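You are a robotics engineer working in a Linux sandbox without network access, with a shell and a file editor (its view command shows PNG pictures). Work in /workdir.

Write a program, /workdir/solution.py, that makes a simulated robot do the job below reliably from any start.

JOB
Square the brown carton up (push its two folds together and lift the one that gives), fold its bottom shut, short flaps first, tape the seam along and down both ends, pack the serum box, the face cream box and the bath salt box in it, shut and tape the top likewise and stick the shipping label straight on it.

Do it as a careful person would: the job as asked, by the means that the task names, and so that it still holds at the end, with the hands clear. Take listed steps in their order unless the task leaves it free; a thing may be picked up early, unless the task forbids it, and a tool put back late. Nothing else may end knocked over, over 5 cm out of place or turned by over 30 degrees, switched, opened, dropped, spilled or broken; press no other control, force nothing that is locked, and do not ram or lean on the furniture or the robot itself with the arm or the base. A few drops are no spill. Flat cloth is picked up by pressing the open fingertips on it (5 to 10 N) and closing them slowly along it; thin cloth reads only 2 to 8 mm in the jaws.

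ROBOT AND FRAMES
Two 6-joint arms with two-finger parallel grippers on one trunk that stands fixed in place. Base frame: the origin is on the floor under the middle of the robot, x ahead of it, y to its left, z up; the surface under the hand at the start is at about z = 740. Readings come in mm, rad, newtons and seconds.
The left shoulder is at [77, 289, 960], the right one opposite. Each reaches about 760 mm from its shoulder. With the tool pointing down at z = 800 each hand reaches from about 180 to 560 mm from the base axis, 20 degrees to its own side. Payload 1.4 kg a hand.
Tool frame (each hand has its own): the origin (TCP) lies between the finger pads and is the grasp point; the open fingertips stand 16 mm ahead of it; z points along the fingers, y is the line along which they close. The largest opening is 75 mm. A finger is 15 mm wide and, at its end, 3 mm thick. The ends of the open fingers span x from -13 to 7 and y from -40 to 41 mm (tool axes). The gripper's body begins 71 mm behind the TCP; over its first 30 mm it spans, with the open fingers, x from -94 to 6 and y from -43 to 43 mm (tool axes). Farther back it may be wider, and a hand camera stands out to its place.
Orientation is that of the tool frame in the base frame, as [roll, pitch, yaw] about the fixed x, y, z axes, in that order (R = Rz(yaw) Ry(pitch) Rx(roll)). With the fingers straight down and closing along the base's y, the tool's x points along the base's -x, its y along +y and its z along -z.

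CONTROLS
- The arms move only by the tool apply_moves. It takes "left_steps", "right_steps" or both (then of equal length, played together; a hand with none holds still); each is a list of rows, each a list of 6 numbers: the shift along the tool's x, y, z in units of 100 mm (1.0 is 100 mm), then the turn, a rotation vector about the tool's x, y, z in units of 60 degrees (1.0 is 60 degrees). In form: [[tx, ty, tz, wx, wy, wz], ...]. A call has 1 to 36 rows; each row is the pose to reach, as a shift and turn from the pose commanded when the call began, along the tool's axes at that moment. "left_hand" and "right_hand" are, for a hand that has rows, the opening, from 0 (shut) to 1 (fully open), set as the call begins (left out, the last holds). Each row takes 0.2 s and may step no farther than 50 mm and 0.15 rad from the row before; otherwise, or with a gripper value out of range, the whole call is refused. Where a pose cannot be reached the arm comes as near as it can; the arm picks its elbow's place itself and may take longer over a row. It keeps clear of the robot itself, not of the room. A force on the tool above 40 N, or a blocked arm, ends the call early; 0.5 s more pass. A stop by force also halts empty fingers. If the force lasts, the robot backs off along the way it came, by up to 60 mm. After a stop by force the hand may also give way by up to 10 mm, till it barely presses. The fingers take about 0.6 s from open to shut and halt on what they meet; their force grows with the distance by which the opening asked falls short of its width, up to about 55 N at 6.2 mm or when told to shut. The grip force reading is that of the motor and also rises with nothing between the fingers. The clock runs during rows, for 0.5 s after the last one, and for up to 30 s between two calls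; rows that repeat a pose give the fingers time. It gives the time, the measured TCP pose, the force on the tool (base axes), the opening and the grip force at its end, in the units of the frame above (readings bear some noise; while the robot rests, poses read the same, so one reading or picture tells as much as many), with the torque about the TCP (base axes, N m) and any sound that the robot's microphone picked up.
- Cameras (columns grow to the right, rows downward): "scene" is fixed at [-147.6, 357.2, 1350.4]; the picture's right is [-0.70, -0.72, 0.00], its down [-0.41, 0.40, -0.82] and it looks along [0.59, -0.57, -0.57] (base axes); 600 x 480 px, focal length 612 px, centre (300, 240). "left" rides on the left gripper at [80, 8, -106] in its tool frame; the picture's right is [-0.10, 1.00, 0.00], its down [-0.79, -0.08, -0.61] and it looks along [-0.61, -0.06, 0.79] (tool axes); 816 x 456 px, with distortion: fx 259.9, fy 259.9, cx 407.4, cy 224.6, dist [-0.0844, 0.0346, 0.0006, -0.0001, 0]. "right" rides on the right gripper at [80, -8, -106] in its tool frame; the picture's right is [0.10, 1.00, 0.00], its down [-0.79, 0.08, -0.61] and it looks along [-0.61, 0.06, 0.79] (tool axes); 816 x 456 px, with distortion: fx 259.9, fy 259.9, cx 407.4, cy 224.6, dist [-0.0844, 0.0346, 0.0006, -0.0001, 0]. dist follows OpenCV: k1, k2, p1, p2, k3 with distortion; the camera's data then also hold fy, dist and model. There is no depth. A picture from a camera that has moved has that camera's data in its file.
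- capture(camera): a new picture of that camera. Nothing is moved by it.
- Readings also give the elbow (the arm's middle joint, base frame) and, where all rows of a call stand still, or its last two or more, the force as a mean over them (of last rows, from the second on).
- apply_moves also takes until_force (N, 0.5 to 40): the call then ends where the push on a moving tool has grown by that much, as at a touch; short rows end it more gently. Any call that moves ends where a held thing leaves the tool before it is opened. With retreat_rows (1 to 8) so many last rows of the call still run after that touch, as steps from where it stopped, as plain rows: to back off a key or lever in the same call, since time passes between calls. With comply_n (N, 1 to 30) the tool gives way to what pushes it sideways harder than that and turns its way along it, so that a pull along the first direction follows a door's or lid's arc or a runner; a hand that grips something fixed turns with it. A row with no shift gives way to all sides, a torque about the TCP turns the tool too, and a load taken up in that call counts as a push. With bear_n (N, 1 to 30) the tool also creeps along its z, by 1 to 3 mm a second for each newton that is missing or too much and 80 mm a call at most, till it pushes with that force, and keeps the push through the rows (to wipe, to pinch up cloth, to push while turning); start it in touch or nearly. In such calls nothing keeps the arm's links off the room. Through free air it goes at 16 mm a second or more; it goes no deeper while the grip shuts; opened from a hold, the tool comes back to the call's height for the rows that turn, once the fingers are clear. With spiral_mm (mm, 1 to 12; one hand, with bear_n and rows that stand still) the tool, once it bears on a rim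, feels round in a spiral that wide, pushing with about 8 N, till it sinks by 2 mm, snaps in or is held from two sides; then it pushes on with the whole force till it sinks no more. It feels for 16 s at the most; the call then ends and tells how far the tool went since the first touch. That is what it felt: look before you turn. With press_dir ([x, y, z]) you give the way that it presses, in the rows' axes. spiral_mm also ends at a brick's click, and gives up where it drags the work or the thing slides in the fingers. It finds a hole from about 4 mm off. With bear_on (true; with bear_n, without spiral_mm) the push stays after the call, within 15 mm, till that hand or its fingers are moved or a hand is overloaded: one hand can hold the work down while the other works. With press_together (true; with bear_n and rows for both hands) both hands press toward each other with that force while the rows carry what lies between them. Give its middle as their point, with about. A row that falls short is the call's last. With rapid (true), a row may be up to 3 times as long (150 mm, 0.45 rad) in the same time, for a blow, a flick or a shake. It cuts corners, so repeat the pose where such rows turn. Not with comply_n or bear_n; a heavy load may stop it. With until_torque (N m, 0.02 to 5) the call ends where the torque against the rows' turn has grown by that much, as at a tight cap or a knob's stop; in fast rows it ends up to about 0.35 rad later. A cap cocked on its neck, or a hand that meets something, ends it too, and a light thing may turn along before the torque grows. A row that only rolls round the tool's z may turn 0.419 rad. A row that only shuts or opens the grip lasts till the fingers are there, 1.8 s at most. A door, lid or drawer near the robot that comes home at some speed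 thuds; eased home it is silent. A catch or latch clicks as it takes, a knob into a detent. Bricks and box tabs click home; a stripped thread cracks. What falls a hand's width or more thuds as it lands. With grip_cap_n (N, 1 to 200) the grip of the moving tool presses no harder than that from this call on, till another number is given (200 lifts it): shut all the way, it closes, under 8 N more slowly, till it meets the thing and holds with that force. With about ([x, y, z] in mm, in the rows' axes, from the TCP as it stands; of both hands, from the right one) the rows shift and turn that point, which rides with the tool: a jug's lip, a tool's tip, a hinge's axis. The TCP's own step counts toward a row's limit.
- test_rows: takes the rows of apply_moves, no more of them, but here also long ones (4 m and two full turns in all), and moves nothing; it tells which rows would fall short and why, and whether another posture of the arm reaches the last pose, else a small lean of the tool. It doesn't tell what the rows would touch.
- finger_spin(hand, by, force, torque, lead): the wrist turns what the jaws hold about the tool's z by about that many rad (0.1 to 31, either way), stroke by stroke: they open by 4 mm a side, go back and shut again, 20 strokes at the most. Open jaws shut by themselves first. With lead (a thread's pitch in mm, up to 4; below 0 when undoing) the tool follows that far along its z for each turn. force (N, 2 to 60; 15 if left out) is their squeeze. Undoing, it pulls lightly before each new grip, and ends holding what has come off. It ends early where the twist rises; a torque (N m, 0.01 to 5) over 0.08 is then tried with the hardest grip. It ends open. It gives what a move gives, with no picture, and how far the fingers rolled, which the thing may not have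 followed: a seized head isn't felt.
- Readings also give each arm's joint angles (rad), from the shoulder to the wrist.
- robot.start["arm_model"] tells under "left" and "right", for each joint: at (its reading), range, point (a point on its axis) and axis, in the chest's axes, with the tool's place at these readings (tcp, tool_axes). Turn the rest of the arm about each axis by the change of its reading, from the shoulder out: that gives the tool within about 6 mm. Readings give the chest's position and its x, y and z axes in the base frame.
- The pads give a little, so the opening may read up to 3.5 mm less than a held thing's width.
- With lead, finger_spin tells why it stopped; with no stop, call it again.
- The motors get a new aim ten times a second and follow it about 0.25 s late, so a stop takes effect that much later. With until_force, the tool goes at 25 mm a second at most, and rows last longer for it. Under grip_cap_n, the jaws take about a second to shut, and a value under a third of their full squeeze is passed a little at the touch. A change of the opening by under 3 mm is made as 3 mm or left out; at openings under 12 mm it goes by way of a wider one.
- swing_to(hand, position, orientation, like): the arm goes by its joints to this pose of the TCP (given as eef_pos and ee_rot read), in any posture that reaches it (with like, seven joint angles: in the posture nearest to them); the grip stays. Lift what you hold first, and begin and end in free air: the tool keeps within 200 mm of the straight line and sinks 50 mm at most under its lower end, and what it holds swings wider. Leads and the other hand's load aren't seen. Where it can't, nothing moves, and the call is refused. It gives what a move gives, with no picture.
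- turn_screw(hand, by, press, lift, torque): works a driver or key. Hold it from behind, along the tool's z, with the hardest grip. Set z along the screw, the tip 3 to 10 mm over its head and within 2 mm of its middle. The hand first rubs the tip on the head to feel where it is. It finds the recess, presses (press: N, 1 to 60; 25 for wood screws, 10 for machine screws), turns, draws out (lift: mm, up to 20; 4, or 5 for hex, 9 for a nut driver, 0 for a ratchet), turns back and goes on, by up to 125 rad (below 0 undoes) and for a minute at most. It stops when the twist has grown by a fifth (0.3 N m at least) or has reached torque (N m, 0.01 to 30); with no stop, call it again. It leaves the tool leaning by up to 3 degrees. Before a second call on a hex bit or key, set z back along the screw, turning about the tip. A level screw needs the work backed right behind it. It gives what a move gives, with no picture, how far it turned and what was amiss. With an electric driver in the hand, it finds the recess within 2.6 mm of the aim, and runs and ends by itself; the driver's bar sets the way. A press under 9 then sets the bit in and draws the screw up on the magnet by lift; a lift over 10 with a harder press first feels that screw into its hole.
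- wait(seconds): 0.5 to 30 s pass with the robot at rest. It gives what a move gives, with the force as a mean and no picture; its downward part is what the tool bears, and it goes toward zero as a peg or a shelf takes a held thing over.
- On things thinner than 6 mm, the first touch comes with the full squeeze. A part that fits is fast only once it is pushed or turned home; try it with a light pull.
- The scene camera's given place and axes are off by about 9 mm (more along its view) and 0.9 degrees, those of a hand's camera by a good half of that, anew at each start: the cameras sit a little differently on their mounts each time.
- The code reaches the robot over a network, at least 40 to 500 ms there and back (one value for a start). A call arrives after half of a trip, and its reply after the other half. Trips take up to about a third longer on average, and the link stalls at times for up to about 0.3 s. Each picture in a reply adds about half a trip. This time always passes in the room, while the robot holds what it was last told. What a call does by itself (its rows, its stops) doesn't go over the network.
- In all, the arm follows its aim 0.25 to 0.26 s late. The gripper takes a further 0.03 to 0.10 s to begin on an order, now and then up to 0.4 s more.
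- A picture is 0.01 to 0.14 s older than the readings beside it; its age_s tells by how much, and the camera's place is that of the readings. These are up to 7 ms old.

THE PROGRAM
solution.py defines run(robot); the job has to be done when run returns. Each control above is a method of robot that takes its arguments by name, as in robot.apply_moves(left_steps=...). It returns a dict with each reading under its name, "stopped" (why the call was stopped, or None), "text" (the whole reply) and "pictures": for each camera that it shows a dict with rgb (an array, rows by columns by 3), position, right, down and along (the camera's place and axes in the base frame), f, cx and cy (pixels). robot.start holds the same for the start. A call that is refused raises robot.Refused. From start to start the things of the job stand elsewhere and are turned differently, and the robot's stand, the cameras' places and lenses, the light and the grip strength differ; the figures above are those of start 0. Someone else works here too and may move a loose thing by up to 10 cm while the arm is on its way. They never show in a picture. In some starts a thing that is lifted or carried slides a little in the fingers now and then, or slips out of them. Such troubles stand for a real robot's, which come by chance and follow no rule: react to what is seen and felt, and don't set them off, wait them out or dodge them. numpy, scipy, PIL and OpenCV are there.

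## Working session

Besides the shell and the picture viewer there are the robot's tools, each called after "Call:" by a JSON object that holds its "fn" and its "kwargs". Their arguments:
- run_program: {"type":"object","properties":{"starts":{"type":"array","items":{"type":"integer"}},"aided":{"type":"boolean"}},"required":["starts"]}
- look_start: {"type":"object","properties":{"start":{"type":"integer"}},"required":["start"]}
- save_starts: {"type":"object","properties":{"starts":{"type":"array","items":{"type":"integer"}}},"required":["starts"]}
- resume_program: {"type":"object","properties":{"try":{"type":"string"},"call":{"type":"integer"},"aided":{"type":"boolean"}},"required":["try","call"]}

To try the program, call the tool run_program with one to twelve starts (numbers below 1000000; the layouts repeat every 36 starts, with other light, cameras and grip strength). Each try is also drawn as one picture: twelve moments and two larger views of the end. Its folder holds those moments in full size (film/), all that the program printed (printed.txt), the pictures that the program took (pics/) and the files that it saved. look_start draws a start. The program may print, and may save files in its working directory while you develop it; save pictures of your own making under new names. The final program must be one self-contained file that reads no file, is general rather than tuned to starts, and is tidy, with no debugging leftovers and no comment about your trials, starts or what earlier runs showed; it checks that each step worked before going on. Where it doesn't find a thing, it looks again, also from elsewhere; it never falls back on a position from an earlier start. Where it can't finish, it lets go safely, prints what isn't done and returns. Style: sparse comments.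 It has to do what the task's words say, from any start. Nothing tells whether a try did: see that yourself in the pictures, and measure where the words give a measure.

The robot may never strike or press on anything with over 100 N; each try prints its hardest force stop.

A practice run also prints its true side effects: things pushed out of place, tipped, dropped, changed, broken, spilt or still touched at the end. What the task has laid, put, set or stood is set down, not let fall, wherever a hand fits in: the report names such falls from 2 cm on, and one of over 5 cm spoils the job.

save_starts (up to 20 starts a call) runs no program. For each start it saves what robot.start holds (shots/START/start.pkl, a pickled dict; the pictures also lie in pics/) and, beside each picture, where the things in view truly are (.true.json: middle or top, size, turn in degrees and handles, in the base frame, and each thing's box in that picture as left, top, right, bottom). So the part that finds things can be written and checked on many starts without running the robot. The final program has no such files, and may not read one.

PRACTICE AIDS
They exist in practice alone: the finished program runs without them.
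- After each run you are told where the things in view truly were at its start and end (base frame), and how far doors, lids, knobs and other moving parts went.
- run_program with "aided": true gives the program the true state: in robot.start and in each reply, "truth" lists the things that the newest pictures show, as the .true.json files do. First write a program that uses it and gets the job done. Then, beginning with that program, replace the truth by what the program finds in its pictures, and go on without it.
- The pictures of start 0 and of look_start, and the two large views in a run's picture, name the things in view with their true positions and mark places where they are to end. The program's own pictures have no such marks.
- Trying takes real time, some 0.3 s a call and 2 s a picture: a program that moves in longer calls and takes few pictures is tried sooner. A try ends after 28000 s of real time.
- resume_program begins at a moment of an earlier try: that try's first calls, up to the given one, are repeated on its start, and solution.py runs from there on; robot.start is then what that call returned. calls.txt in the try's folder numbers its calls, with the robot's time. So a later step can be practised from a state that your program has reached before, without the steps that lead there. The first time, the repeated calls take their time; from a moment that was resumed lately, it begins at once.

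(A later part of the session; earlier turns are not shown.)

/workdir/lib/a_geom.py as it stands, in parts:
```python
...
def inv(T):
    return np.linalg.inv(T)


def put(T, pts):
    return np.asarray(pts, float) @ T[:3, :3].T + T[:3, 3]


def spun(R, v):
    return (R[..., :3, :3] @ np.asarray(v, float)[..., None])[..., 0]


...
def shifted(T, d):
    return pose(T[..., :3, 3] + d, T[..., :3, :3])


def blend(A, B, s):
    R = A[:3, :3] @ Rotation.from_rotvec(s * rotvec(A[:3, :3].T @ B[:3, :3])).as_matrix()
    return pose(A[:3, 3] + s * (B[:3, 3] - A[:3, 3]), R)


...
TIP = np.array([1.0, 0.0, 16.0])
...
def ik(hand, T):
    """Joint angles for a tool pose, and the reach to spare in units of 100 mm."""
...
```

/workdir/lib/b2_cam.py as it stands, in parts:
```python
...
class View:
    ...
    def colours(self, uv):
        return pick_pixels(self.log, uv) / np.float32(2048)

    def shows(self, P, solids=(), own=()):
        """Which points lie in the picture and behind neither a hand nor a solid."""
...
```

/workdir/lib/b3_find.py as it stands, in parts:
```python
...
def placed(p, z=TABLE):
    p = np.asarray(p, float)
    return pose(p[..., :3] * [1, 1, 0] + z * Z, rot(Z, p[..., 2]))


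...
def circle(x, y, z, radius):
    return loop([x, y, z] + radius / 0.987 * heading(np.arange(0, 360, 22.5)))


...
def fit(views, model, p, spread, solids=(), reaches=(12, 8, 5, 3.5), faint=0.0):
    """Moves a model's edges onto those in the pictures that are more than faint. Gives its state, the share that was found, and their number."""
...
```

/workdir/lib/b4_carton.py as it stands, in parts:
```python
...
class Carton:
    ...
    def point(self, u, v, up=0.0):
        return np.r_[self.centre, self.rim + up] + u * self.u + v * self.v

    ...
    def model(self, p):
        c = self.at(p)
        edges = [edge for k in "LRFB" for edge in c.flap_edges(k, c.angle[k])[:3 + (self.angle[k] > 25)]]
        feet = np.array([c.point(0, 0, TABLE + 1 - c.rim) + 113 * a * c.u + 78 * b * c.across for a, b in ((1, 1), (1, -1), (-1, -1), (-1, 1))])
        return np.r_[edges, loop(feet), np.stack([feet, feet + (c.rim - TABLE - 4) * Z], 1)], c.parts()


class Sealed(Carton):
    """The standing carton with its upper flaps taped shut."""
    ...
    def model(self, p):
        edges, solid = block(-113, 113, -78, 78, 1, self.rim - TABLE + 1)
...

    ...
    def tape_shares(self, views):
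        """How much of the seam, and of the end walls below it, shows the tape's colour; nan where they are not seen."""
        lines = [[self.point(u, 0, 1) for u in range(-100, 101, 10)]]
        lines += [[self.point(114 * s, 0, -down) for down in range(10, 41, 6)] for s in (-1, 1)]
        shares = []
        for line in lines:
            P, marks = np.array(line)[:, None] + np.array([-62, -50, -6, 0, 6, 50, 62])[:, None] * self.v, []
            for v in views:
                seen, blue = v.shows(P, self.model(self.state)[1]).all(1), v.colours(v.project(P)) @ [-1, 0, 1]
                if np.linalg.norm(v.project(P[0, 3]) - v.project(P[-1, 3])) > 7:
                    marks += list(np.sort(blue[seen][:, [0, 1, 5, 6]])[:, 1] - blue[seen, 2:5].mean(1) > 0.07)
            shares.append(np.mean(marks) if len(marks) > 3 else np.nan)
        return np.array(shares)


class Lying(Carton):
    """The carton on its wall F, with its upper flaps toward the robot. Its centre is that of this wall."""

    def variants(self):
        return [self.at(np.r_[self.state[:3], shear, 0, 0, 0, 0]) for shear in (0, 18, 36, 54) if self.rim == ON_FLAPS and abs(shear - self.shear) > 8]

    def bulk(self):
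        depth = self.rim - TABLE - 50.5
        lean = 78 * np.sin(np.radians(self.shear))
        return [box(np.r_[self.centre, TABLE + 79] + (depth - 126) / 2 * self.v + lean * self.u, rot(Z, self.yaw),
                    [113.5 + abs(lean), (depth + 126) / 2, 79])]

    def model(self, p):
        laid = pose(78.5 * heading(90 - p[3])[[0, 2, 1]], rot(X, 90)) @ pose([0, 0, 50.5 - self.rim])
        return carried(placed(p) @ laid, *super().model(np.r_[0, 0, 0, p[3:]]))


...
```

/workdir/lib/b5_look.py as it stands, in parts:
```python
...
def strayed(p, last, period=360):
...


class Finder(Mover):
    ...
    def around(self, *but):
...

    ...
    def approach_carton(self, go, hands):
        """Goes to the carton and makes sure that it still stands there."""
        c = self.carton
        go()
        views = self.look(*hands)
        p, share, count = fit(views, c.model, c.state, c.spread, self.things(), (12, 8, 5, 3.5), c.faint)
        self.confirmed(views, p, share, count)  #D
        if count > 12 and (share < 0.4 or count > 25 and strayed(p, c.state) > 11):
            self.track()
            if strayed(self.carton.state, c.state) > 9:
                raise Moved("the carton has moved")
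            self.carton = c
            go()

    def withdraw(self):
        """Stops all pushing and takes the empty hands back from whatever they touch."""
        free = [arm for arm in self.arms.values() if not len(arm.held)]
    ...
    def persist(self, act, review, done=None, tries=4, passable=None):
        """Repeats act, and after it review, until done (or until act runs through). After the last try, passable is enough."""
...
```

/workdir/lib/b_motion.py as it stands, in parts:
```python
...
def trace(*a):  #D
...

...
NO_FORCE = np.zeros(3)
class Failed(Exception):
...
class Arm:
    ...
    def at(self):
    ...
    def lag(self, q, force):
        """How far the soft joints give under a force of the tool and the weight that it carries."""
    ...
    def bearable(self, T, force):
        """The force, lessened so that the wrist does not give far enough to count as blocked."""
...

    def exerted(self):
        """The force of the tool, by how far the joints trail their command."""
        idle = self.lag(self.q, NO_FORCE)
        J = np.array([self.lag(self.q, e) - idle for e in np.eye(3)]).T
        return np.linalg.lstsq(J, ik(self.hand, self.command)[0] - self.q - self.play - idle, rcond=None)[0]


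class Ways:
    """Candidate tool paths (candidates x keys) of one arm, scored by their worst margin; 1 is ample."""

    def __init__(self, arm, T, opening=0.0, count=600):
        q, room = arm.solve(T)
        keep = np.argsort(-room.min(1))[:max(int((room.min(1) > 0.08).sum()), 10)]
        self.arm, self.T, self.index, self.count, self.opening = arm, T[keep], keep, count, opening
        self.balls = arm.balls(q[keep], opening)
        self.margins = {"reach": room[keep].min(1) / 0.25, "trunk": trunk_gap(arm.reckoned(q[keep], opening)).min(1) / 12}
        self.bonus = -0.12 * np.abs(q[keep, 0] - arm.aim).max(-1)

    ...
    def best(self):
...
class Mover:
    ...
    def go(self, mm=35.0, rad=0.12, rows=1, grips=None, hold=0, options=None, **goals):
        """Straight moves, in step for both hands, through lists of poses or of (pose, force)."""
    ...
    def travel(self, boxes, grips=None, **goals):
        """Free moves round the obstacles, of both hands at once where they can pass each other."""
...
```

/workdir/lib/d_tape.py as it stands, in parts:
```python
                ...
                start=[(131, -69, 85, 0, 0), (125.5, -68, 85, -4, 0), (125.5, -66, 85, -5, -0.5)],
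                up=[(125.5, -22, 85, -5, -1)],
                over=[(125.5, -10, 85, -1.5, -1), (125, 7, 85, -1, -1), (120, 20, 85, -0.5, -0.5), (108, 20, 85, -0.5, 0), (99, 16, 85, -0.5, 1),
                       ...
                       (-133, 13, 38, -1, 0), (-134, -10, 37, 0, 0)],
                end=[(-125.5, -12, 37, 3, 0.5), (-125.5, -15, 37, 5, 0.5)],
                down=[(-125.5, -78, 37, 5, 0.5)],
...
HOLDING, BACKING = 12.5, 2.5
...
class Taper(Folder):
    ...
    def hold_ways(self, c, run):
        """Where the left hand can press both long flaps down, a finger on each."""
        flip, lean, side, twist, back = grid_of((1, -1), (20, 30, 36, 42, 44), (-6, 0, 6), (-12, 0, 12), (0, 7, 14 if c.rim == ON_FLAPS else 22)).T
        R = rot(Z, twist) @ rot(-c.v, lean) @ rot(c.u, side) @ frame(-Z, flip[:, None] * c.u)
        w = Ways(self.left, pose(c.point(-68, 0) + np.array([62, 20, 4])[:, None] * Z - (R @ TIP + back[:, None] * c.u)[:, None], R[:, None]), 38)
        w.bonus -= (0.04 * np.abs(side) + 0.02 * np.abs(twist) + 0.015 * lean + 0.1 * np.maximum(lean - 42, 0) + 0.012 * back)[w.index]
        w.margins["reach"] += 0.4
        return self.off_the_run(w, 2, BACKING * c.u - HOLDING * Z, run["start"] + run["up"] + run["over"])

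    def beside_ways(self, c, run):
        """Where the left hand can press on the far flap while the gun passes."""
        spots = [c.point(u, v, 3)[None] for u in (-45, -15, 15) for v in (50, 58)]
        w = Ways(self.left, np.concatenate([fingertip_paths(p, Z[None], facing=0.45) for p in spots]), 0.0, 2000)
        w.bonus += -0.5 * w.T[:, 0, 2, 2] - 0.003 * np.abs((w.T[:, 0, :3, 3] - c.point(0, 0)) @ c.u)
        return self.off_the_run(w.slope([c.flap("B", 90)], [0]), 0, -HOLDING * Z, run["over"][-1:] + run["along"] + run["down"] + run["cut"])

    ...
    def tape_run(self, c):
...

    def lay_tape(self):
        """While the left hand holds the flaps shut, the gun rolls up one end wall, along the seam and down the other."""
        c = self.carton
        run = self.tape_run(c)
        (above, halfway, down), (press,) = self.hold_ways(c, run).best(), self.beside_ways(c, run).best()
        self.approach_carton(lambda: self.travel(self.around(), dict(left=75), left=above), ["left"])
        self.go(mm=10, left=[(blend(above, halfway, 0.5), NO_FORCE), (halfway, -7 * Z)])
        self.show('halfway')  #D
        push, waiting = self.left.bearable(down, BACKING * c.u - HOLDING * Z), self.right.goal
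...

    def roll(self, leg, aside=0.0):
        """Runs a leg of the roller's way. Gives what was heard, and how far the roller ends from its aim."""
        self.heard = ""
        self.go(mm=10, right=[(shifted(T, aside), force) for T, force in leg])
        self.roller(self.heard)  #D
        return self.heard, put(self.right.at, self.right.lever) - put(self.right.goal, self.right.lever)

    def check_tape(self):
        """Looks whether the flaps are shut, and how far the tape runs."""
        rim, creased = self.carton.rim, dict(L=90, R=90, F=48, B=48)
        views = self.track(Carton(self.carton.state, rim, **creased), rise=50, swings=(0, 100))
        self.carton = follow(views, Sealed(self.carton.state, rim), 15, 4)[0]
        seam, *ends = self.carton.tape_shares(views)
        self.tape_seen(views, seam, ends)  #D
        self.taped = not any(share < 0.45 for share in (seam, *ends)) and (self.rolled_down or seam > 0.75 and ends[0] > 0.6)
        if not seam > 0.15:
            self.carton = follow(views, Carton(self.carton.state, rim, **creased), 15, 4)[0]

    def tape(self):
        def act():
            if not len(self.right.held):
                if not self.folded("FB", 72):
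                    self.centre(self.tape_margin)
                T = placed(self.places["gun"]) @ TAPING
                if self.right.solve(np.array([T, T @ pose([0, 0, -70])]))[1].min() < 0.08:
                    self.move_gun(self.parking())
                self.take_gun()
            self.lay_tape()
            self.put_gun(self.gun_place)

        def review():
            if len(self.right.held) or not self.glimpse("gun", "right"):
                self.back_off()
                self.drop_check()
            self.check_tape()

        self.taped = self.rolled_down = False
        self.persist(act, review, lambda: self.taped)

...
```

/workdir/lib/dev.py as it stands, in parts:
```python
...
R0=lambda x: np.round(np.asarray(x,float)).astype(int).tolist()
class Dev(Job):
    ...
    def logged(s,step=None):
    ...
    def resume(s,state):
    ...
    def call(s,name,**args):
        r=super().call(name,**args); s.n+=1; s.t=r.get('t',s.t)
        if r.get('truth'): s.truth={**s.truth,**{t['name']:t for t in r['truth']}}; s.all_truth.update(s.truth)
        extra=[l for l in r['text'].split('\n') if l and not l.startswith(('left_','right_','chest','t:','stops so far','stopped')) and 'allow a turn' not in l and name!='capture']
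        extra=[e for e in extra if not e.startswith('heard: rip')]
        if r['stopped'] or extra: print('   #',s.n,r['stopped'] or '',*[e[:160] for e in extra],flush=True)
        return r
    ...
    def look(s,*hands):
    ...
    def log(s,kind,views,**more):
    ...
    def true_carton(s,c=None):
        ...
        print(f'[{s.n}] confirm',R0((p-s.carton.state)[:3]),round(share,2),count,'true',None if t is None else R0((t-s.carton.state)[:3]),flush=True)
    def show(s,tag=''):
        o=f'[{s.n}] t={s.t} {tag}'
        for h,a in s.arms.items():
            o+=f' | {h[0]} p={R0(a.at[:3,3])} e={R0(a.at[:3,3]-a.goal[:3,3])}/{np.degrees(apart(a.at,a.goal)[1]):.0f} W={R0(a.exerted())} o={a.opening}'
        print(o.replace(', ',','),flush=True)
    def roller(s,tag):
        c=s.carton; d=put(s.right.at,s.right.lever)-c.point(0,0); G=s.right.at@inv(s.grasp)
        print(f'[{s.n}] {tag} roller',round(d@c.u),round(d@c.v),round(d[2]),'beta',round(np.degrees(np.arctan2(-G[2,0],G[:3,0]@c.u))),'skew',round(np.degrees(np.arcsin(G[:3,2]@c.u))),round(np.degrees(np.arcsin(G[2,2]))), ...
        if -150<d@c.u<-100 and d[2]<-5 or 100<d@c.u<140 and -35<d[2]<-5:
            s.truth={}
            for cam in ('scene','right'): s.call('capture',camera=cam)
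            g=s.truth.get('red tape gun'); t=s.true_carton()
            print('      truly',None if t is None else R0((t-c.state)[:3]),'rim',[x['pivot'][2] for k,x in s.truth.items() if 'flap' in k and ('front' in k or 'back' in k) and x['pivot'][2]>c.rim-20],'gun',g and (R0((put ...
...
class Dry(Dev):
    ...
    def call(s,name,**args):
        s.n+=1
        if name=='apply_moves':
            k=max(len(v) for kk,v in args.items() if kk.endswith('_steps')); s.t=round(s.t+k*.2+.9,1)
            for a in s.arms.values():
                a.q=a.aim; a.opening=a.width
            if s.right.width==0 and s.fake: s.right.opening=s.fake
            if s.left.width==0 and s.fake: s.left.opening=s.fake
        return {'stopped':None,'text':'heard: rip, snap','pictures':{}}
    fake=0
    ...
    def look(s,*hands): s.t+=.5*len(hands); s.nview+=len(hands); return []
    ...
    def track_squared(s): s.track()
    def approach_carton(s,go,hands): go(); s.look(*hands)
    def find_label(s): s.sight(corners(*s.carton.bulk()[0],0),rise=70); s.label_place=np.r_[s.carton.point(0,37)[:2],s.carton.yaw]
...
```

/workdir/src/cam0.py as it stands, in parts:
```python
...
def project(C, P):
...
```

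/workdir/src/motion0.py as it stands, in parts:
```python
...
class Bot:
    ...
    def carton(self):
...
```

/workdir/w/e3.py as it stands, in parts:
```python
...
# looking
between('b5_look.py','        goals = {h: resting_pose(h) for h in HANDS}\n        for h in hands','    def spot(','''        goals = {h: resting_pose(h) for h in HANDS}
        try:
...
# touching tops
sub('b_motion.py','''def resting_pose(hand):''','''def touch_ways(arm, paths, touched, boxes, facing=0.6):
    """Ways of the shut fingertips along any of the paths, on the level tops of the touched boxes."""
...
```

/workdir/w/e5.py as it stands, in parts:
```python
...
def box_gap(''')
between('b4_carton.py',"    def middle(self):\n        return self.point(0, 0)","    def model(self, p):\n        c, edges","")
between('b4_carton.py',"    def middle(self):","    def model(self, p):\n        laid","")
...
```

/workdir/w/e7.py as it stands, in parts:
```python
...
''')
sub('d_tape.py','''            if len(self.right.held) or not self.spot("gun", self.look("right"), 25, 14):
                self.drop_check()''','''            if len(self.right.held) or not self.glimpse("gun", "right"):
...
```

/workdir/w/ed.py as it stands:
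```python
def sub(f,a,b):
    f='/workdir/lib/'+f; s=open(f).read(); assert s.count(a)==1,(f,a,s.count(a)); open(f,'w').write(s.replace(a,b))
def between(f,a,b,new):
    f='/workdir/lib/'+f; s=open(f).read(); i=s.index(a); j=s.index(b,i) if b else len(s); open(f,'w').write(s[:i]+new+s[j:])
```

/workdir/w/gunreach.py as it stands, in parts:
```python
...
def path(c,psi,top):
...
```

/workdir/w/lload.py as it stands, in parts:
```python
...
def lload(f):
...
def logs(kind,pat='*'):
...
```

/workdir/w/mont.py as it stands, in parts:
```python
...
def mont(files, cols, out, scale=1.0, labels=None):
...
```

```bash
cd /workdir/w; cat > e1.py <<'EOF'
from ed import *
between('d_tape.py',"                up=[(125.5, -22","                along=[",'''                up=[(125.5, -40, 85, -5, -1)],
                over=[(125.5, -20, 85, -5, -1), (125.5, -15, 85, -4, -1), (125.5, -9, 85, -1.5, -1), (125, 7, 85, -1, -1), (118, 19, 85, -0.4, -0.5),
                      (106, 19, 85, 0, 0)],
                onto=[(106, 15, 85, 0, 1), (105, 14, 85, 0, 4.5), (90, 14, 85, -0.5, 5.5), (72, 14, 86, -0.5, 6.5), (45, 15, 88, -0.5, 8)],
                back=[(45, 22, 86, 0, 0), (55, 38, 85, 0, 0), (165, 38, 85, 0, 0)],
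''')
sub('d_tape.py',"end=[(-125.5, -12, 37, 3, 0.5), (-125.5, -15, 37, 5, 0.5)],","end=[(-125, -11, 37, 0.5, 0), (-125.5, -12, 37, 3, 0.5), (-125.5, -15, 37, 5, 0.5), (-125.5, -40, 37, 5, 0.5)],")
sub('d_tape.py',"np.array([62, 20, 4])","np.array([70, 20, 4])")
sub('d_tape.py','run["start"] + run["up"] + run["over"])','run["start"] + run["up"] + run["over"] + run["onto"])')
sub('d_tape.py','run["over"][-1:] + run["along"]','run["onto"][-1:] + run["along"]')
sub('d_tape.py','''for u in (-45, -15, 15) for v in (50, 58)]''','''for u in (-45, -15, 15) for v in (47, 52, 58)]''')
sub('d_tape.py','''        w.bonus += -0.5 * w.T[:, 0, 2, 2] - 0.003 * np.abs((w.T[:, 0, :3, 3] - c.point(0, 0)) @ c.u)
''','''        tips = put(w.T[:, 0], TIP) - c.point(0, 0)
        w.bonus += -0.5 * w.T[:, 0, 2, 2] - 0.003 * np.abs(tips @ c.u) - 0.025 * tips @ c.v
''')
between('d_tape.py',"    def lay_tape(self):","    def roll(self",'''    def bear_down(self, T, force, **grips):
        """The left hand presses, less hard if its wrist gives too far, while the right one stays as it is."""
        push, right = self.left.bearable(T, force), (self.right.goal, self.right.push)
        for share in (1.0, 0.88, 0.75):
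            try:
                return self.go(rows=3, grips=grips, left=(T, share * push), right=right)
            except Stopped as why:
                if "blocked" not in str(why):
                    raise
        raise Failed("the hand cannot press on the flaps")

    def hold_shut(self, above, halfway, down):
        """The left hand presses both long flaps down, and looks where that has left the carton."""
        c = self.carton
        seen = self.approach_carton(lambda: self.travel(self.around(), dict(left=75), left=above), ["left"])
        aside = np.clip((seen.point(-68, 0) - c.point(-68, 0)) @ c.v, -12, 12) * c.v
        above, halfway, down = (shifted(T, aside) for T in (above, halfway, down))
        if type(c) is Sealed:
            self.go(mm=14, grips=dict(left=36), left=[above, down])
        else:
            self.go(mm=10, left=[above, blend(above, halfway, 0.6), (halfway, -7 * Z)])
        self.show('halfway')  #D
        self.bear_down(down, BACKING * c.u - HOLDING * Z, left=36)
        self.show('held')  #D
        if self.left.at[2, 3] > down[2, 3] + 12:
            raise Failed("the flaps do not go down")
        views, shut = self.look("left"), Sealed(c.state, c.rim)
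        fits = [fit(views, shut.model, np.r_[c.point(0, v)[:2], c.yaw], np.array([8, 8, 1.5]), (), (10, 7, 5, 3.5), c.faint / 2) for v in (0, -14, 14)]
        p, share, count = max(fits, key=lambda f: f[1])
        self.carton = shut
        self.held_seen(views, seen, p, share, count)  #D
        self.carton = Sealed(p, c.rim) if share > 0.5 and count > 10 else shut

    def start_strip(self, run):
        """Rolls up the first wall and onto the seam. Gives where the wall was met, and whether the strip is in one piece."""
        u = self.carton.u
        self.roll(run["near"])
        taken, behind = self.roll(run["start"])
        aside = behind @ u * u
        if abs(aside @ u) > 22:
            raise Failed("the carton is not where the roller meets it")
        if "rip" not in taken + self.roll(run["up"], aside)[0]:
            raise Failed("the tape does not take")
        # The strip breaks if the roller comes down far from the edge, and the roller slips back if it comes down on it.
        (heard, behind), lead = self.roll(run["over"], aside), np.zeros(3)
        for _ in range(4):
            late = (behind + lead) @ u
            if late < 2.5:
                break
            lead += 5 * (late > 12) * Z - min(late, 12) * u
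            behind = self.roll(run["over"][-1:], aside + lead)[1]
        more, behind = self.roll(run["onto"], aside + lead @ u * u)
        if behind @ u > 45:
            raise Failed("the roller does not get over the edge")
        return aside, "rip" in more and "snap" not in heard + more

    def lay_tape(self):
        """While the left hand holds the flaps shut, the gun rolls up one end wall, along the seam and down the other."""
        c, self.whole = self.carton, False
        run = self.tape_run(c)
        hold, (press,) = self.hold_ways(c, run).best(), self.beside_ways(c, run).best()
        self.hold_shut(*hold)
        c, press = self.carton, placed(self.carton.state) @ inv(placed(c.state)) @ press
        run, down = self.tape_run(c), self.left.goal
        self.travel(self.around(), right=run["near"][0][0])
        for _ in range(3):
            aside, whole = self.start_strip(run)
            if whole:
                break
            trace('AGAIN strip')  #D
            self.roll(run["back"], aside)
        else:
            raise Failed("the strip breaks at the edge")
        self.go(mm=14, left=[down, shifted(down, 30 * Z)])
        self.go(grips=dict(left=0), left=shifted(press, 30 * Z))
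        self.go(mm=10, left=press)
        self.bear_down(press, -HOLDING * Z)
        self.show('beside')  #D
        along, behind = self.roll(run["along"], aside)
        aside -= behind * Z
        end, behind = self.roll(run["end"], aside + 4 * c.v)
        aside += behind @ c.u * c.u
        self.whole = "rip" in end and "snap" not in along + end
        self.roll(run["down"], aside)
        self.roll(run["cut"], aside)
        self.go(left=[press, shifted(press, 35 * Z)])

''')
between('d_tape.py',"        self.taped = not any(share","        if not seam > 0.15",'''        self.covered = seam > 0.85 and ends[0] > 0.6 and ends[1] > 0.6
        self.taped = self.whole and not (seam < 0.7 or ends[0] < 0.6)
''')
sub('d_tape.py','''        self.taped = self.rolled_down = False
        self.persist(act, review, lambda: self.taped)''','''        self.taped = self.whole = self.covered = False
        self.persist(act, review, lambda: self.taped, 5, lambda: self.covered)''')
between('b4_carton.py',"        shares = []\n","\n\nclass Lying",'''        shares = []
        for line in lines:
            P, marks = np.array(line)[:, None] + np.array([-62, -50, -6, 0, 6, 50, 62])[:, None] * self.v, np.full(len(line), np.nan)
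            for v in views:
                seen, blue = v.shows(P, self.model(self.state)[1]).all(1), v.colours(v.project(P)) @ [-1, 0, 1]
                if np.linalg.norm(v.project(P[0, 3]) - v.project(P[-1, 3])) > 7:
                    marks[seen] = np.fmax(marks, np.sort(blue[:, [0, 1, 5, 6]])[:, 1] - blue[:, 2:5].mean(1) > 0.07)[seen]
            shares.append(np.nanmean(marks) if np.isfinite(marks).sum() > 3 else np.nan)
        return np.array(shares)
''')
sub('b5_look.py','''        """Goes to the carton and makes sure that it still stands there."""''','''        """Goes to the carton and makes sure that it still stands there. Gives it as these hands see it."""''')
sub('b5_look.py','''            self.carton = c
            go()

''','''            self.carton = c
            go()
        return c.at(p) if count > 25 and share > 0.4 and strayed(p, c.state) < 11 else c

''')
sub('dev.py','''    def show(s,tag=''):
        o=''','''    def held_seen(s,views,seen,p,share,count):
        c=s.carton; keep=dict(s.truth); s.call('capture',camera='scene'); t=s.true_carton(); s.log('held',views,p=p,marks=(share,count),true=t,seen=seen)
        lat=lambda p: R0([(Sealed(p,c.rim).point(u,0)-c.point(u,0))@c.v for u in (-113,113)])
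        print(f'[{s.n}] HELD lateral above',lat(seen.state),'seen',lat(p),round(share,2),count,'true',None if t is None else lat(t),flush=True)
    def show(s,tag=''):
        o=''')
sub('dev.py',"if -150<d@c.u<-100 and d[2]<-5 or 100<d@c.u<140 and -35<d[2]<-5:","if -150<d@c.u<-100 and -60<d[2]<-5 or 100<d@c.u<140 and -50<d[2]<-25:")
sub('dev.py',"    def approach_carton(s,go,hands): go(); s.look(*hands)","    def approach_carton(s,go,hands): go(); s.look(*hands); return s.carton\n    def held_seen(s,*a): pass")
sub('dev.py',"'heard: rip, snap'","'heard: rip'")
between('b_motion.py',"    def exerted(self):","\n\nclass Ways",'''    def exerted(self):  #D
        idle = self.lag(self.q, NO_FORCE)  #D
        J = np.array([self.lag(self.q, e) - idle for e in np.eye(3)]).T  #D
        return np.linalg.lstsq(J, ik(self.hand, self.command)[0] - self.q - self.play - idle, rcond=None)[0]  #D
''')
EOF
python e1.py; cat build.py | head -40; cat dryall.sh; grep -n "def put\b" -A4 ../lib/a_geom.py; grep -n "^TIP" ../lib/a_geom.py; bash dryall.sh 4 8 2>&1 | tail -40 | cut -c1-200
```

```text
"""lib/*.py -> one file (default /workdir/final.py)"""
import re,sys,ast
order='a_geom b_motion b2_cam b3_find b4_carton b5_look c_flaps d_tape f_turn g_pack h_square i_label j_job'.split()
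out='"""Squares up, folds, tapes, packs and labels a shipping carton with two arms and their hand cameras."""\n'
for f in order:
    L=[l for l in open(f'/workdir/lib/{f}.py').read().split('\n') if not l.endswith('#D') and not re.match(r'from \w+ import \*',l)]
    out+='\n'.join(L).strip('\n')+'\n\n\n'
out=out.rstrip('\n')+'\n'
out=re.sub(r'\n{4,}','\n\n\n',out)
ast.parse(out)
open(sys.argv[1] if len(sys.argv)>1 else '/workdir/final.py','w').write(out)
print(out.count('\n'),'lines', len(out),'chars')
cd /workdir; for k in ${@:-0 1 3 4 6 9 11 17 22 23 30 32}; do python lib/dev.py $k; done > w/dryA.txt 2>&1; grep -E "layout|RETRY|failed|CURVE|flat | stand |views|Error" w/dryA.txt | cut -c1-120 | tr '\n' ' ' | sed 's/######## /\n/g; s/, /,/g; s/  */ /g; s/\.0//g'; echo
49:def put(T, pts):
50-    return np.asarray(pts, float) @ T[:3, :3].T + T[:3, 3]
51-
52-
53-def spun(R, v):
113:TIP = np.array([1.0, 0.0, 16.0])
115:TIP_CORNERS = np.array([[x, y, 16.0] for x in (7, -5) for y in (2, -2)])

layout 4 ValueError: operands could not be broadcast together with shapes (4,3) (3,4) squaring the carton up failed: operands could not be broadcast together with shapes (4,3) (3,4) views 4 calls 23 t
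layout 8 D=pickle.load(open(f'/workdir/w/layout{s.layout}.pkl','rb')); s.places=dict(D['T']); s.edge=D['edge']; s.clutter=D[' FileNotFoundError: [Errno 2] No such file or directory: '/workdir/w/layout
```

```bash
cd /workdir/w; python - <<'EOF'
from ed import *
sub('d_tape.py',"tips = put(w.T[:, 0], TIP) - c.point(0, 0)","tips = w.T[:, 0, :3, 3] + spun(w.T[:, 0], TIP) - c.point(0, 0)")
EOF
bash dryall.sh 4 6 23 2>&1 | tail -40 | cut -c1-300; grep -A12 "taping its" dryA.txt | cut -c1-140 | head -50; grep -n "def stand_for\|def choose\|stands" ../lib/*.py | head
```

```text
layout 4 stand 917 [452,-254,-45] 0.4 0.4 stand 843 [462,-276,-48] 0.5 0.5 flat [407,-317,-90] [414,-340,-77] 1 views 80 calls 265 t 754.4 
layout 6 stand 917 [452,-232,-48] 0.6 0.6 stand 843 [476,-254,-45] 0.7 0.8 flat [420,-288,-68] [430,-299,-79] 1 views 79 calls 253 t 727.3 
layout 23 stand 917 [452,-210,-48] 0.8 0.8 stand 843 [476,-232,-45] 0.8 0.9 flat [335,-254,-57] [414,-299,-74] 1.1 views 80 calls 264 t 754.9 
[83] t=224.8 real=13 cpu=14    ===== taping its bottom
    way left l:reac1.2,trun8.8,arm5.6,gun4.3,room5.2
    way left l:reac1.7,trun16.2,slop1.6,arm2.1,gun1.2,room2.8
    way left l:reac2.0,trun12.2,othe5.0,room5.2
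    way right r:reac1.4,trun16.2,othe6.1,room5.2
    eye [158, -134, 304]
[112] t=308.9 real=14 cpu=15    ===== turning it upright
    lying [440.0, -300.0, -65.0] 1.2
    way left l:reac2.6,trun2.5,near3.5,corn1.6,slop1.8,room2.4
    way right r:reac1.3,trun14.9,near1.7,corn2.2,slop0.5,room3.5
    way left l:reac2.4,trun7.7,othe1.8,room5.6
    way right r:reac1.8,trun9.4,othe2.1,room5.7
    way right r:reac1.4,trun1.4,room1.6
--
[209] t=599.3 real=21 cpu=22    ===== taping its top
    way left l:reac1.8,trun8.9,arm5.9,gun4.7,room3.6
    way left l:reac2.1,trun16.2,slop1.6,arm2.0,gun1.2,room2.1
    way left l:reac1.7,trun14.3,othe4.4,room3.9
    way right r:reac1.4,trun16.2,othe6.0,room2.4
    eye [205, -123, 253]
[238] t=681.6 real=22 cpu=23    ===== sticking the label on
    way left l:reac2.0,trun2.3,room1.6,thin10.7
    way right r:reac2.0,trun16.2,room3.0,slop2.8,othe1.6
    way left l:reac2.0,trun6.7,othe1.5,room3.9
    way right r:reac1.3,trun16.1,othe1.6,room2.0
    way right r:reac2.2,trun16.2,room3.8,slop2.8
[255] t=733.4 real=23 cpu=24    ===== setting the box down
--
[82] t=223.9 real=19 cpu=19    ===== taping its bottom
    way left l:reac1.4,trun10.5,arm4.8,gun4.0,room5.5
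    way left l:reac0.8,trun16.2,slop1.4,arm1.5,gun0.8,room4.9
    way left l:reac2.1,trun6.4,othe2.6,room5.4
    way right r:reac1.9,trun16.2,othe3.3,room5.1
    eye [165, -126, 304]
[111] t=310.6 real=20 cpu=20    ===== turning it upright
    lying [480.0, -270.0, -65.0] 1.2
    way left l:reac2.3,trun4.7,near3.2,corn1.6,slop1.8,room2.4
    way right r:reac0.7,trun16.2,near1.4,corn2.1,slop0.9,room1.1
    way left l:reac2.0,trun12.6,othe1.8,room5.7
    way right r:reac1.7,trun8.3,othe2.6,room5.7
    way right r:reac1.3,trun1.9,room1.3
--
[197] t=571.4 real=27 cpu=27    ===== taping its top
    way left l:reac1.5,trun10.4,arm5.1,gun4.0,room4.1
    way left l:reac2.4,trun16.2,slop1.7,arm2.4,gun1.3,room2.3
    way left l:reac1.5,trun15.4,othe4.9,room3.8
    way right r:reac1.9,trun16.2,othe6.2,room2.3
    eye [198, -134, 253]
[226] t=655.1 real=28 cpu=29    ===== sticking the label on
    way left l:reac2.0,trun2.8,room2.2,thin10.0
../lib/b3_find.py:237:    """Boxes round whatever else stands on the table."""
../lib/b5_look.py:152:        """Goes to the carton and makes sure that it still stands there. Gives it as these hands see it."""
../lib/c_flaps.py:16:        return self.stands[self.carton.rim]
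../lib/f_turn.py:12:    """The carton's axes; at a roll of 90 it stands bottom up, at 180 it lies open to the robot."""
../lib/f_turn.py:57:        start, end = (np.r_[(p[:2] + (rolled(p[2], roll) @ foot)[:2]), p[2]] for p, roll in ((place, 180), (self.stands[rim], 270)))
../lib/f_turn.py:71:        """Takes the lying carton by its upper flap and stands it up, that flap on top."""
../lib/f_turn.py:84:        self.show('stands')  #D
../lib/f_turn.py:93:        cost = np.linalg.norm(P - self.stands[ON_BOTTOM], axis=1) / 500
../lib/g_pack.py:69:        upright = self.carton or Carton(self.stands[ON_BOTTOM], ON_BOTTOM, **dict.fromkeys("LRFB", -12))
../lib/h_square.py:119:        self.stands = {rim: self.best_stand(rim) for rim in (ON_FLAPS, ON_BOTTOM)}
```

```bash
cd /workdir/w; cat > t_sh.py <<'EOF'
from lload import *
out=[]
for p in sys.argv[1:]:
    for f in logs('tape',p):
        D=lload(f); c=Sealed(D['p'],D['carton'].rim); out.append(D['tag'][4:]+' '+' '.join('%.2f'%x for x in c.tape_shares(D['views'])))
for i in range(0,len(out),4): print(' | '.join(out[i:i+4]))
EOF
python t_sh.py '101_start*' '099_start*' '095_start*'
cat > /workdir/solution.py <<'EOF'
import sys; sys.path.insert(0,'/workdir/lib')
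from dev import *
def run(robot):
    j=Dev(robot).resume('101_start112/state142')
    j.logged(j.tape)
EOF
```

```text
110@180 1.00 1.00 1.00 | 110@342 0.05 0.17 0.00 | 110@369 0.05 0.17 0.00 | 110@409 1.00 1.00 1.00
111@180 1.00 1.00 1.00 | 111@366 1.00 1.00 1.00 | 112@186 0.14 0.00 0.00 | 112@224 0.14 0.00 0.67
112@264 1.00 1.00 1.00 | 112@439 1.00 1.00 1.00 | 113@181 0.95 1.00 1.00 | 113@379 1.00 1.00 1.00
114@183 1.00 1.00 0.83 | 114@365 1.00 1.00 1.00 | 116@183 1.00 1.00 1.00 | 116@363 0.24 0.17 1.00
116@403 0.52 0.67 1.00 | 123@191 1.00 1.00 1.00 | 123@398 1.00 1.00 1.00 | 128@191 1.00 1.00 0.33
128@231 1.00 1.00 1.00 | 128@415 1.00 1.00 1.00 | 131@180 1.00 1.00 1.00 | 131@352 1.00 1.00 1.00
137@173 1.00 1.00 1.00 | 137@358 0.95 1.00 0.83 | 148@190 1.00 1.00 0.83 | 148@382 1.00 1.00 0.67
149@183 1.00 1.00 1.00 | 149@390 1.00 1.00 1.00 | 35@166 1.00 1.00 1.00 | 35@350 1.00 1.00 0.50
40@168 0.05 0.00 0.00 | 40@206 0.10 nan 1.00 | 40@263 0.05 0.00 1.00 | 40@314 0.90 0.00 1.00
44@177 1.00 1.00 1.00 | 44@365 1.00 1.00 1.00 | 48@178 1.00 1.00 1.00 | 48@357 1.00 1.00 1.00
51@189 1.00 1.00 1.00 | 51@370 1.00 1.00 1.00 | 57@165 1.00 1.00 1.00 | 57@348 1.00 1.00 0.75
65@173 1.00 1.00 1.00 | 65@345 0.14 nan 1.00 | 65@371 0.05 0.00 1.00 | 65@398 0.10 0.00 1.00
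65@425 0.10 0.17 1.00 | 71@165 1.00 1.00 1.00 | 71@338 1.00 1.00 nan | 76@168 0.10 0.00 0.00
76@185 0.10 0.00 0.00 | 76@202 0.05 0.00 0.00 | 76@219 0.05 0.00 0.00 | 87@183 1.00 1.00 1.00
87@355 1.00 1.00 1.00 | 101@185 1.00 1.00 1.00 | 101@352 1.00 1.00 0.50 | 5@164 1.00 1.00 1.00
5@376 1.00 1.00 1.00 | 31@187 1.00 1.00 1.00 | 31@359 1.00 1.00 0.50 | 33@167 1.00 1.00 1.00
33@343 1.00 1.00 1.00 | 34@167 1.00 1.00 1.00 | 34@330 0.86 1.00 1.00 | 38@174 1.00 1.00 1.00
38@337 1.00 1.00 nan | 46@187 1.00 0.00 1.00 | 46@219 1.00 1.00 1.00 | 46@394 1.00 1.00 1.00
51@186 1.00 1.00 1.00 | 59@180 1.00 1.00 1.00 | 59@343 1.00 1.00 1.00 | 78@173 1.00 1.00 1.00
78@336 1.00 1.00 1.00
```

Call:
{"fn": "resume_program", "kwargs": {"try": "101_start112", "call": 142, "aided": true}}

```text
start 112: the program ran to its end; ended at 523 s after 80 calls; force stops 0; side effects: none; picture: runs/102_start112/film.png
truly, at the start (base frame, mm): brown carton middle [407.0, -317.0, 742.0], turned -90.0 degrees; serum box middle [255.0, -20.0, 759.0], turned -150.0 degrees; brown carton inside top [362.0, -317.0, 818.0], turned -90.0 degrees; face cream box middle [351.0, 81.0, 760.0], turned -93.0 degrees; bath salt box middle [383.0, -69.0, 756.0], turned -45.0 degrees; shipping label middle [523.0, -61.0, 815.0], turned -92.0 degrees; brown carton front bottom flap middle [318.0, -317.0, 742.0], turned to 0.0 degrees (shut 90.0, open 0.0); brown carton left bottom flap middle [322.0, -282.0, 748.0], turned to 0.0 degrees (shut 90.0, open 0.0); brown carton back bottom flap middle [319.0, -467.0, 751.0], turned to 0.0 degrees (shut 90.0, open 0.0); brown carton left wall middle [407.0, -282.0, 748.0], turned to 2.0 degrees (shut 90.0, open 0.0); brown carton back wall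 middle [407.0, -467.0, 751.0], turned to 178.0 degrees (shut 90.0, open 0.0); brown carton front top flap middle [496.0, -317.0, 742.0], turned to 0.0 degrees (shut 90.0, open 0.0); brown carton left top flap middle [492.0, -282.0, 748.0], turned to 0.0 degrees (shut 90.0, open 0.0); brown carton back top flap middle [496.0, -467.0, 751.0], turned to 0.0 degrees (shut 90.0, open 0.0); red tape gun middle [382.0, -635.0, 769.0], turned -27.0 degrees; face oil bottle middle [600.0, 455.0, 777.0], turned -90.0 degrees
truly, at the end (base frame, mm): brown carton middle [413.0, -314.0, 866.0], turned -40.0 degrees; serum box middle [255.0, -20.0, 759.0], turned -150.0 degrees; brown carton inside top [463.0, -256.0, 911.0], turned -40.0 degrees; face cream box middle [351.0, 81.0, 760.0], turned -93.0 degrees; bath salt box middle [382.0, -35.0, 756.0], turned -90.0 degrees; shipping label middle [523.0, -61.0, 815.0], turned -92.0 degrees; brown carton left wall middle [380.0, -185.0, 866.0], turned to 87.7 degrees (shut 90.0, open 0.0); brown carton right bottom flap middle [522.0, -304.0, 913.0], turned to 90.0 degrees (shut 90.0, open 0.0); brown carton left bottom flap middle [408.0, -211.0, 913.0], turned to 90.0 degrees (shut 90.0, open 0.0); brown carton right wall middle [550.0, -330.0, 866.0], turned to 87.7 degrees (shut 90.0, open 0.0); brown carton front bottom flap middle [438.0, -285.0, 917.0], turned to 90.3 degrees (shut 90.0, open 0.0); brown carton left top flap middle [380.0, -185.0, 782.0], turned to -0.1 degrees (shut 90.0, open 0.0); brown carton back bottom flap middle [492.0, -230.0, 917.0], turned to 90.3 degrees (shut 90.0, open 0.0); brown carton right top flap middle [550.0, -330.0, 782.0], turned to -0.0 degrees (shut 90.0, open 0.0); brown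 carton back wall middle [517.0, -201.0, 866.0], turned to 92.3 degrees (shut 90.0, open 0.0); carton leaflet middle [749.0, -361.0, 873.0], turned -90.0 degrees
truly, parts that move: brown carton front bottom flap turns from 90 (shut) to 0 (open) degrees: 0 at the start, -12.6 to 90.3 on the way, 90.3 at the end; brown carton left bottom flap turns from 90 (shut) to 0 (open) degrees: 0 at the start, 0 to 161.8 on the way, 90 at the end; brown carton back bottom flap turns from 90 (shut) to 0 (open) degrees: 0 at the start, -29 to 90.3 on the way, 90.3 at the end; brown carton left wall turns from 90 (shut) to 0 (open) degrees: 2 at the start, 2 to 135 on the way, 87.7 at the end; brown carton back wall turns from 90 (shut) to 0 (open) degrees: 178 at the start, 45 to 178 on the way, 92.3 at the end; brown carton front top flap turns from 90 (shut) to 0 (open) degrees: 0 at the start, 0 to 5.4 on the way, 0.9 at the end; brown carton left top flap turns from 90 (shut) to 0 (open) degrees: 0 at the start, -0.1 to 0 on the way, -0.1 at the end; brown carton back top flap turns from 90 (shut) to 0 (open) degrees: 0 at the start, -0.2 to 2.1 on the way, 0.5 at the end
calls 222 t 521.8 truth used | 0 | AGAIN strip | RETRY the tape does not take
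```

```bash
cd /workdir; cut -c1-230 runs/102_start112/log.txt; cat solution.py; ls runs/102_start112 | grep log
```

```text
[144] spot gun 50 [323, -726, 10] err [1, -4, 0] [0.68, 44.0, 0.57]
[146] t=364.6 gun gripped | l p=[297,379,979] e=[-3,-1,-1]/0 W=[0,0,0] o=0.0 | r p=[273,-751,763] e=[1,1,1]/0 W=[0,0,0] o=21.8
    way left l:reac1.1,trun10.4,arm5.7,gun4.3,room4.9
    way left l:reac1.3,trun16.2,slop1.7,arm3.5,gun1.2,room2.8
[149] confirm [1, 4, 0] 0.63 61 true [-2, 0, 0]
[150] t=373.7 halfway | l p=[394,-189,949] e=[3,2,0]/1 W=[-1,0,-7] o=74.9 | r p=[272,-753,840] e=[1,-1,-2]/1 W=[-1,0,0] o=21.8
[151] t=375.1 held | l p=[399,-185,934] e=[8,6,1]/2 W=[1,-3,-13] o=35.9 | r p=[272,-753,840] e=[1,-1,-2]/1 W=[-1,0,0] o=21.8
[153] HELD lateral above [3, 4] seen [-6, -5] 0.7 33 true [-5, -5]
[155]  roller 161 2 -73 beta 85 skew 0 0 F [0, -1, 1]
[156]  roller 127 2 -64 beta 85 skew 0 0 F [-5, 0, 0]
[157] heard: rip roller 127 2 -39 beta 85 skew 0 0 F [-5, 0, 0]
      truly [3, -2, 0] rim [917.0, 917.0] gun ([-3, 2, 32], 90, [867.0, 1185.0])
[160] heard: rip roller 108 2 16 beta 85 skew 0 0 F [0, 0, 0]
[161]  roller 51 0 12 beta 87 skew 0 0 F [-1, 0, -7]
    AGAIN strip
[162]  roller 162 -4 21 beta 86 skew 0 1 F [-1, -1, 2]
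   # 163  heard: snap
[163] heard: snap roller 162 1 -74 beta 85 skew 0 0 F [0, 0, 1]
[164]  roller 126 1 -64 beta 85 skew 0 -1 F [-5, 0, 0]
[165]  roller 127 1 -36 beta 85 skew 0 0 F [-5, 0, 0]
      truly [3, -2, 0] rim [917.0, 917.0] gun ([-2, 2, 31], 90, [869.0, 1187.0])
    RETRY the tape does not take
breaking off: the tape does not take
    way left l:reac3.9,trun8.6,othe1.7,room5.5
    way right r:reac1.2,trun16.2,othe3.7,room4.4
[179] t=430.2 track Sealed [451, -261, -44, 0, 90, 90, 90, 90] err [2, -1, 0, -2, 0, 0, 52, 37] 0.6 148 1
[179] TAPE [0.14, 0.0, 1.0]
[181] spot gun 50 [320, -728, 12] err [0, -4, 0] [0.65, 42.0, 0.56]
[183] t=441.5 gun gripped | l p=[300,379,981] e=[0,-1,1]/0 W=[0,0,-1] o=0.0 | r p=[268,-756,760] e=[-2,0,-2]/1 W=[0,0,0] o=21.8
    way left l:reac1.2,trun10.0,arm5.7,gun4.3,room5.0
    way left l:reac1.5,trun16.2,slop1.7,arm3.5,gun1.2,room2.8
[186] confirm [-1, -1, 0] 0.58 66 true [0, -1, 0]
[187] t=450.8 halfway | l p=[382,-195,947] e=[-2,-2,-3]/1 W=[0,0,-6] o=74.6 | r p=[272,-756,840] e=[1,-1,-2]/1 W=[0,0,0] o=21.8
[188] t=452.3 held | l p=[385,-191,934] e=[1,2,1]/1 W=[1,-2,-13] o=35.4 | r p=[272,-756,840] e=[1,-1,-2]/1 W=[0,0,0] o=21.8
[190] HELD lateral above [0, -2] seen [-7, -9] 0.71 33 true [-5, -6]
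[192]  roller 166 5 -75 beta 85 skew 0 0 F [0, -1, 1]
[193]  roller 127 1 -64 beta 85 skew 0 -1 F [-5, 0, 0]
[194] heard: rip roller 126 2 -38 beta 85 skew 0 0 F [-5, 0, 0]
      truly [4, 0, 0] rim [917.0, 917.0] gun ([4, 2, 34], 90, [862.0, 1179.0])
[197] heard: rip roller 112 4 22 beta 84 skew 0 -1 F [0, 0, 0]
[198]  roller 109 4 21 beta 84 skew 0 -1 F [0, 0, 0]
[199] heard: rip, rip roller 48 1 16 beta 87 skew 0 0 F [-1, 0, -8]
[203] t=481.5 beside | l p=[456,-175,930] e=[3,1,-2]/0 W=[0,-1,-11] o=0.0 | r p=[496,-307,1132] e=[1,-2,3]/1 W=[0,1,-9] o=21.8
[205] heard: rip, rip, rip, rip roller -136 0 -15 beta 37 skew 0 0 F [0, 0, 1]
      truly [4, 0, 0] rim [917.0, 917.0] gun ([3, -2, 32], 88, [882.0, 1169.0])
[208] heard: rip roller -119 -2 -38 beta 36 skew -1 1 F [5, 0, 0]
      truly [7, -1, 2] rim [917.0, 917.0] gun ([1, -2, 29], 88, [859.0, 1142.0])
[211]  roller -115 -5 -77 beta 36 skew 0 1 F [4, 0, 1]
[212]  roller -166 2 25 beta 60 skew 0 0 F [-1, -1, 1]
   # 214  heard: snap
[219] spot gun 50 [326, -728, 11] err [1, -3, 0] [0.71, 40.0, 0.49]
    way left l:reac2.3,trun13.7,othe6.0,room4.6
    way right r:reac1.4,trun16.2,othe7.7,room4.8
[222] t=521.8 track Sealed [455, -264, -41, 0, 90, 90, 90, 90] err [3, 0, 0, -2, 0, 0, 0, 0] 0.66 168 1
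[222] TAPE [1.0, 1.0, 0.83]
import sys; sys.path.insert(0,'/workdir/lib')
from dev import *
def run(robot):
    j=Dev(robot).resume('101_start112/state142')
    j.logged(j.tape)
log.txt
log144_spot.pkl
log149_confirm.pkl
log153_held.pkl
log179_tape.pkl
log179_track.pkl
log181_spot.pkl
log186_confirm.pkl
log190_held.pkl
log219_spot.pkl
log222_tape.pkl
log222_track.pkl
```

```bash
cd /workdir/w; cat > t_held.py <<'EOF'
from lload import *
ims=[];lab=[]
for f in [f for p in sys.argv[1:] for f in (glob.glob('/workdir/runs/'+p) if 'pkl' in p else logs('held',p))]:
    D=lload(f); c=D['carton']; v=D['views'][0]
    im=v.rgb[...,::-1].copy()
    for st,col in ((D['p'],(0,255,0)),):
        for a,b in c.model(st)[0]:
            P=np.linspace(a,b,20); ok=v.shows(P,(),c.model(st)[1])
            for uv in v.project(P[ok]): cv2.circle(im,tuple(uv.astype(int).tolist()),1,col,-1)
    ims.append(im[:330,130:690]); lab.append(D['tag'])
mont(ims,3 if len(ims)>4 else 2,'a.png',1.0 if len(ims)>4 else 1.5,lab)
EOF
python t_held.py 102_start112; ls ../runs/102_start112/pics | grep png | tr '\n' ' '
```

```text
173_right.png 175_right.png 181_left.png 184_left.png 185_scene.png 190_scene.png 191_right.png 198_scene.png 199_right.png 211_left.png 212_right.png 214_right.png 219_left.png 222_left.png 223_scene.png 228_scene.png 229_right.png 240_scene.png 241_right.png 243_scene.png 244_right.png 253_right.png 256_left.png 257_right.png 
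```

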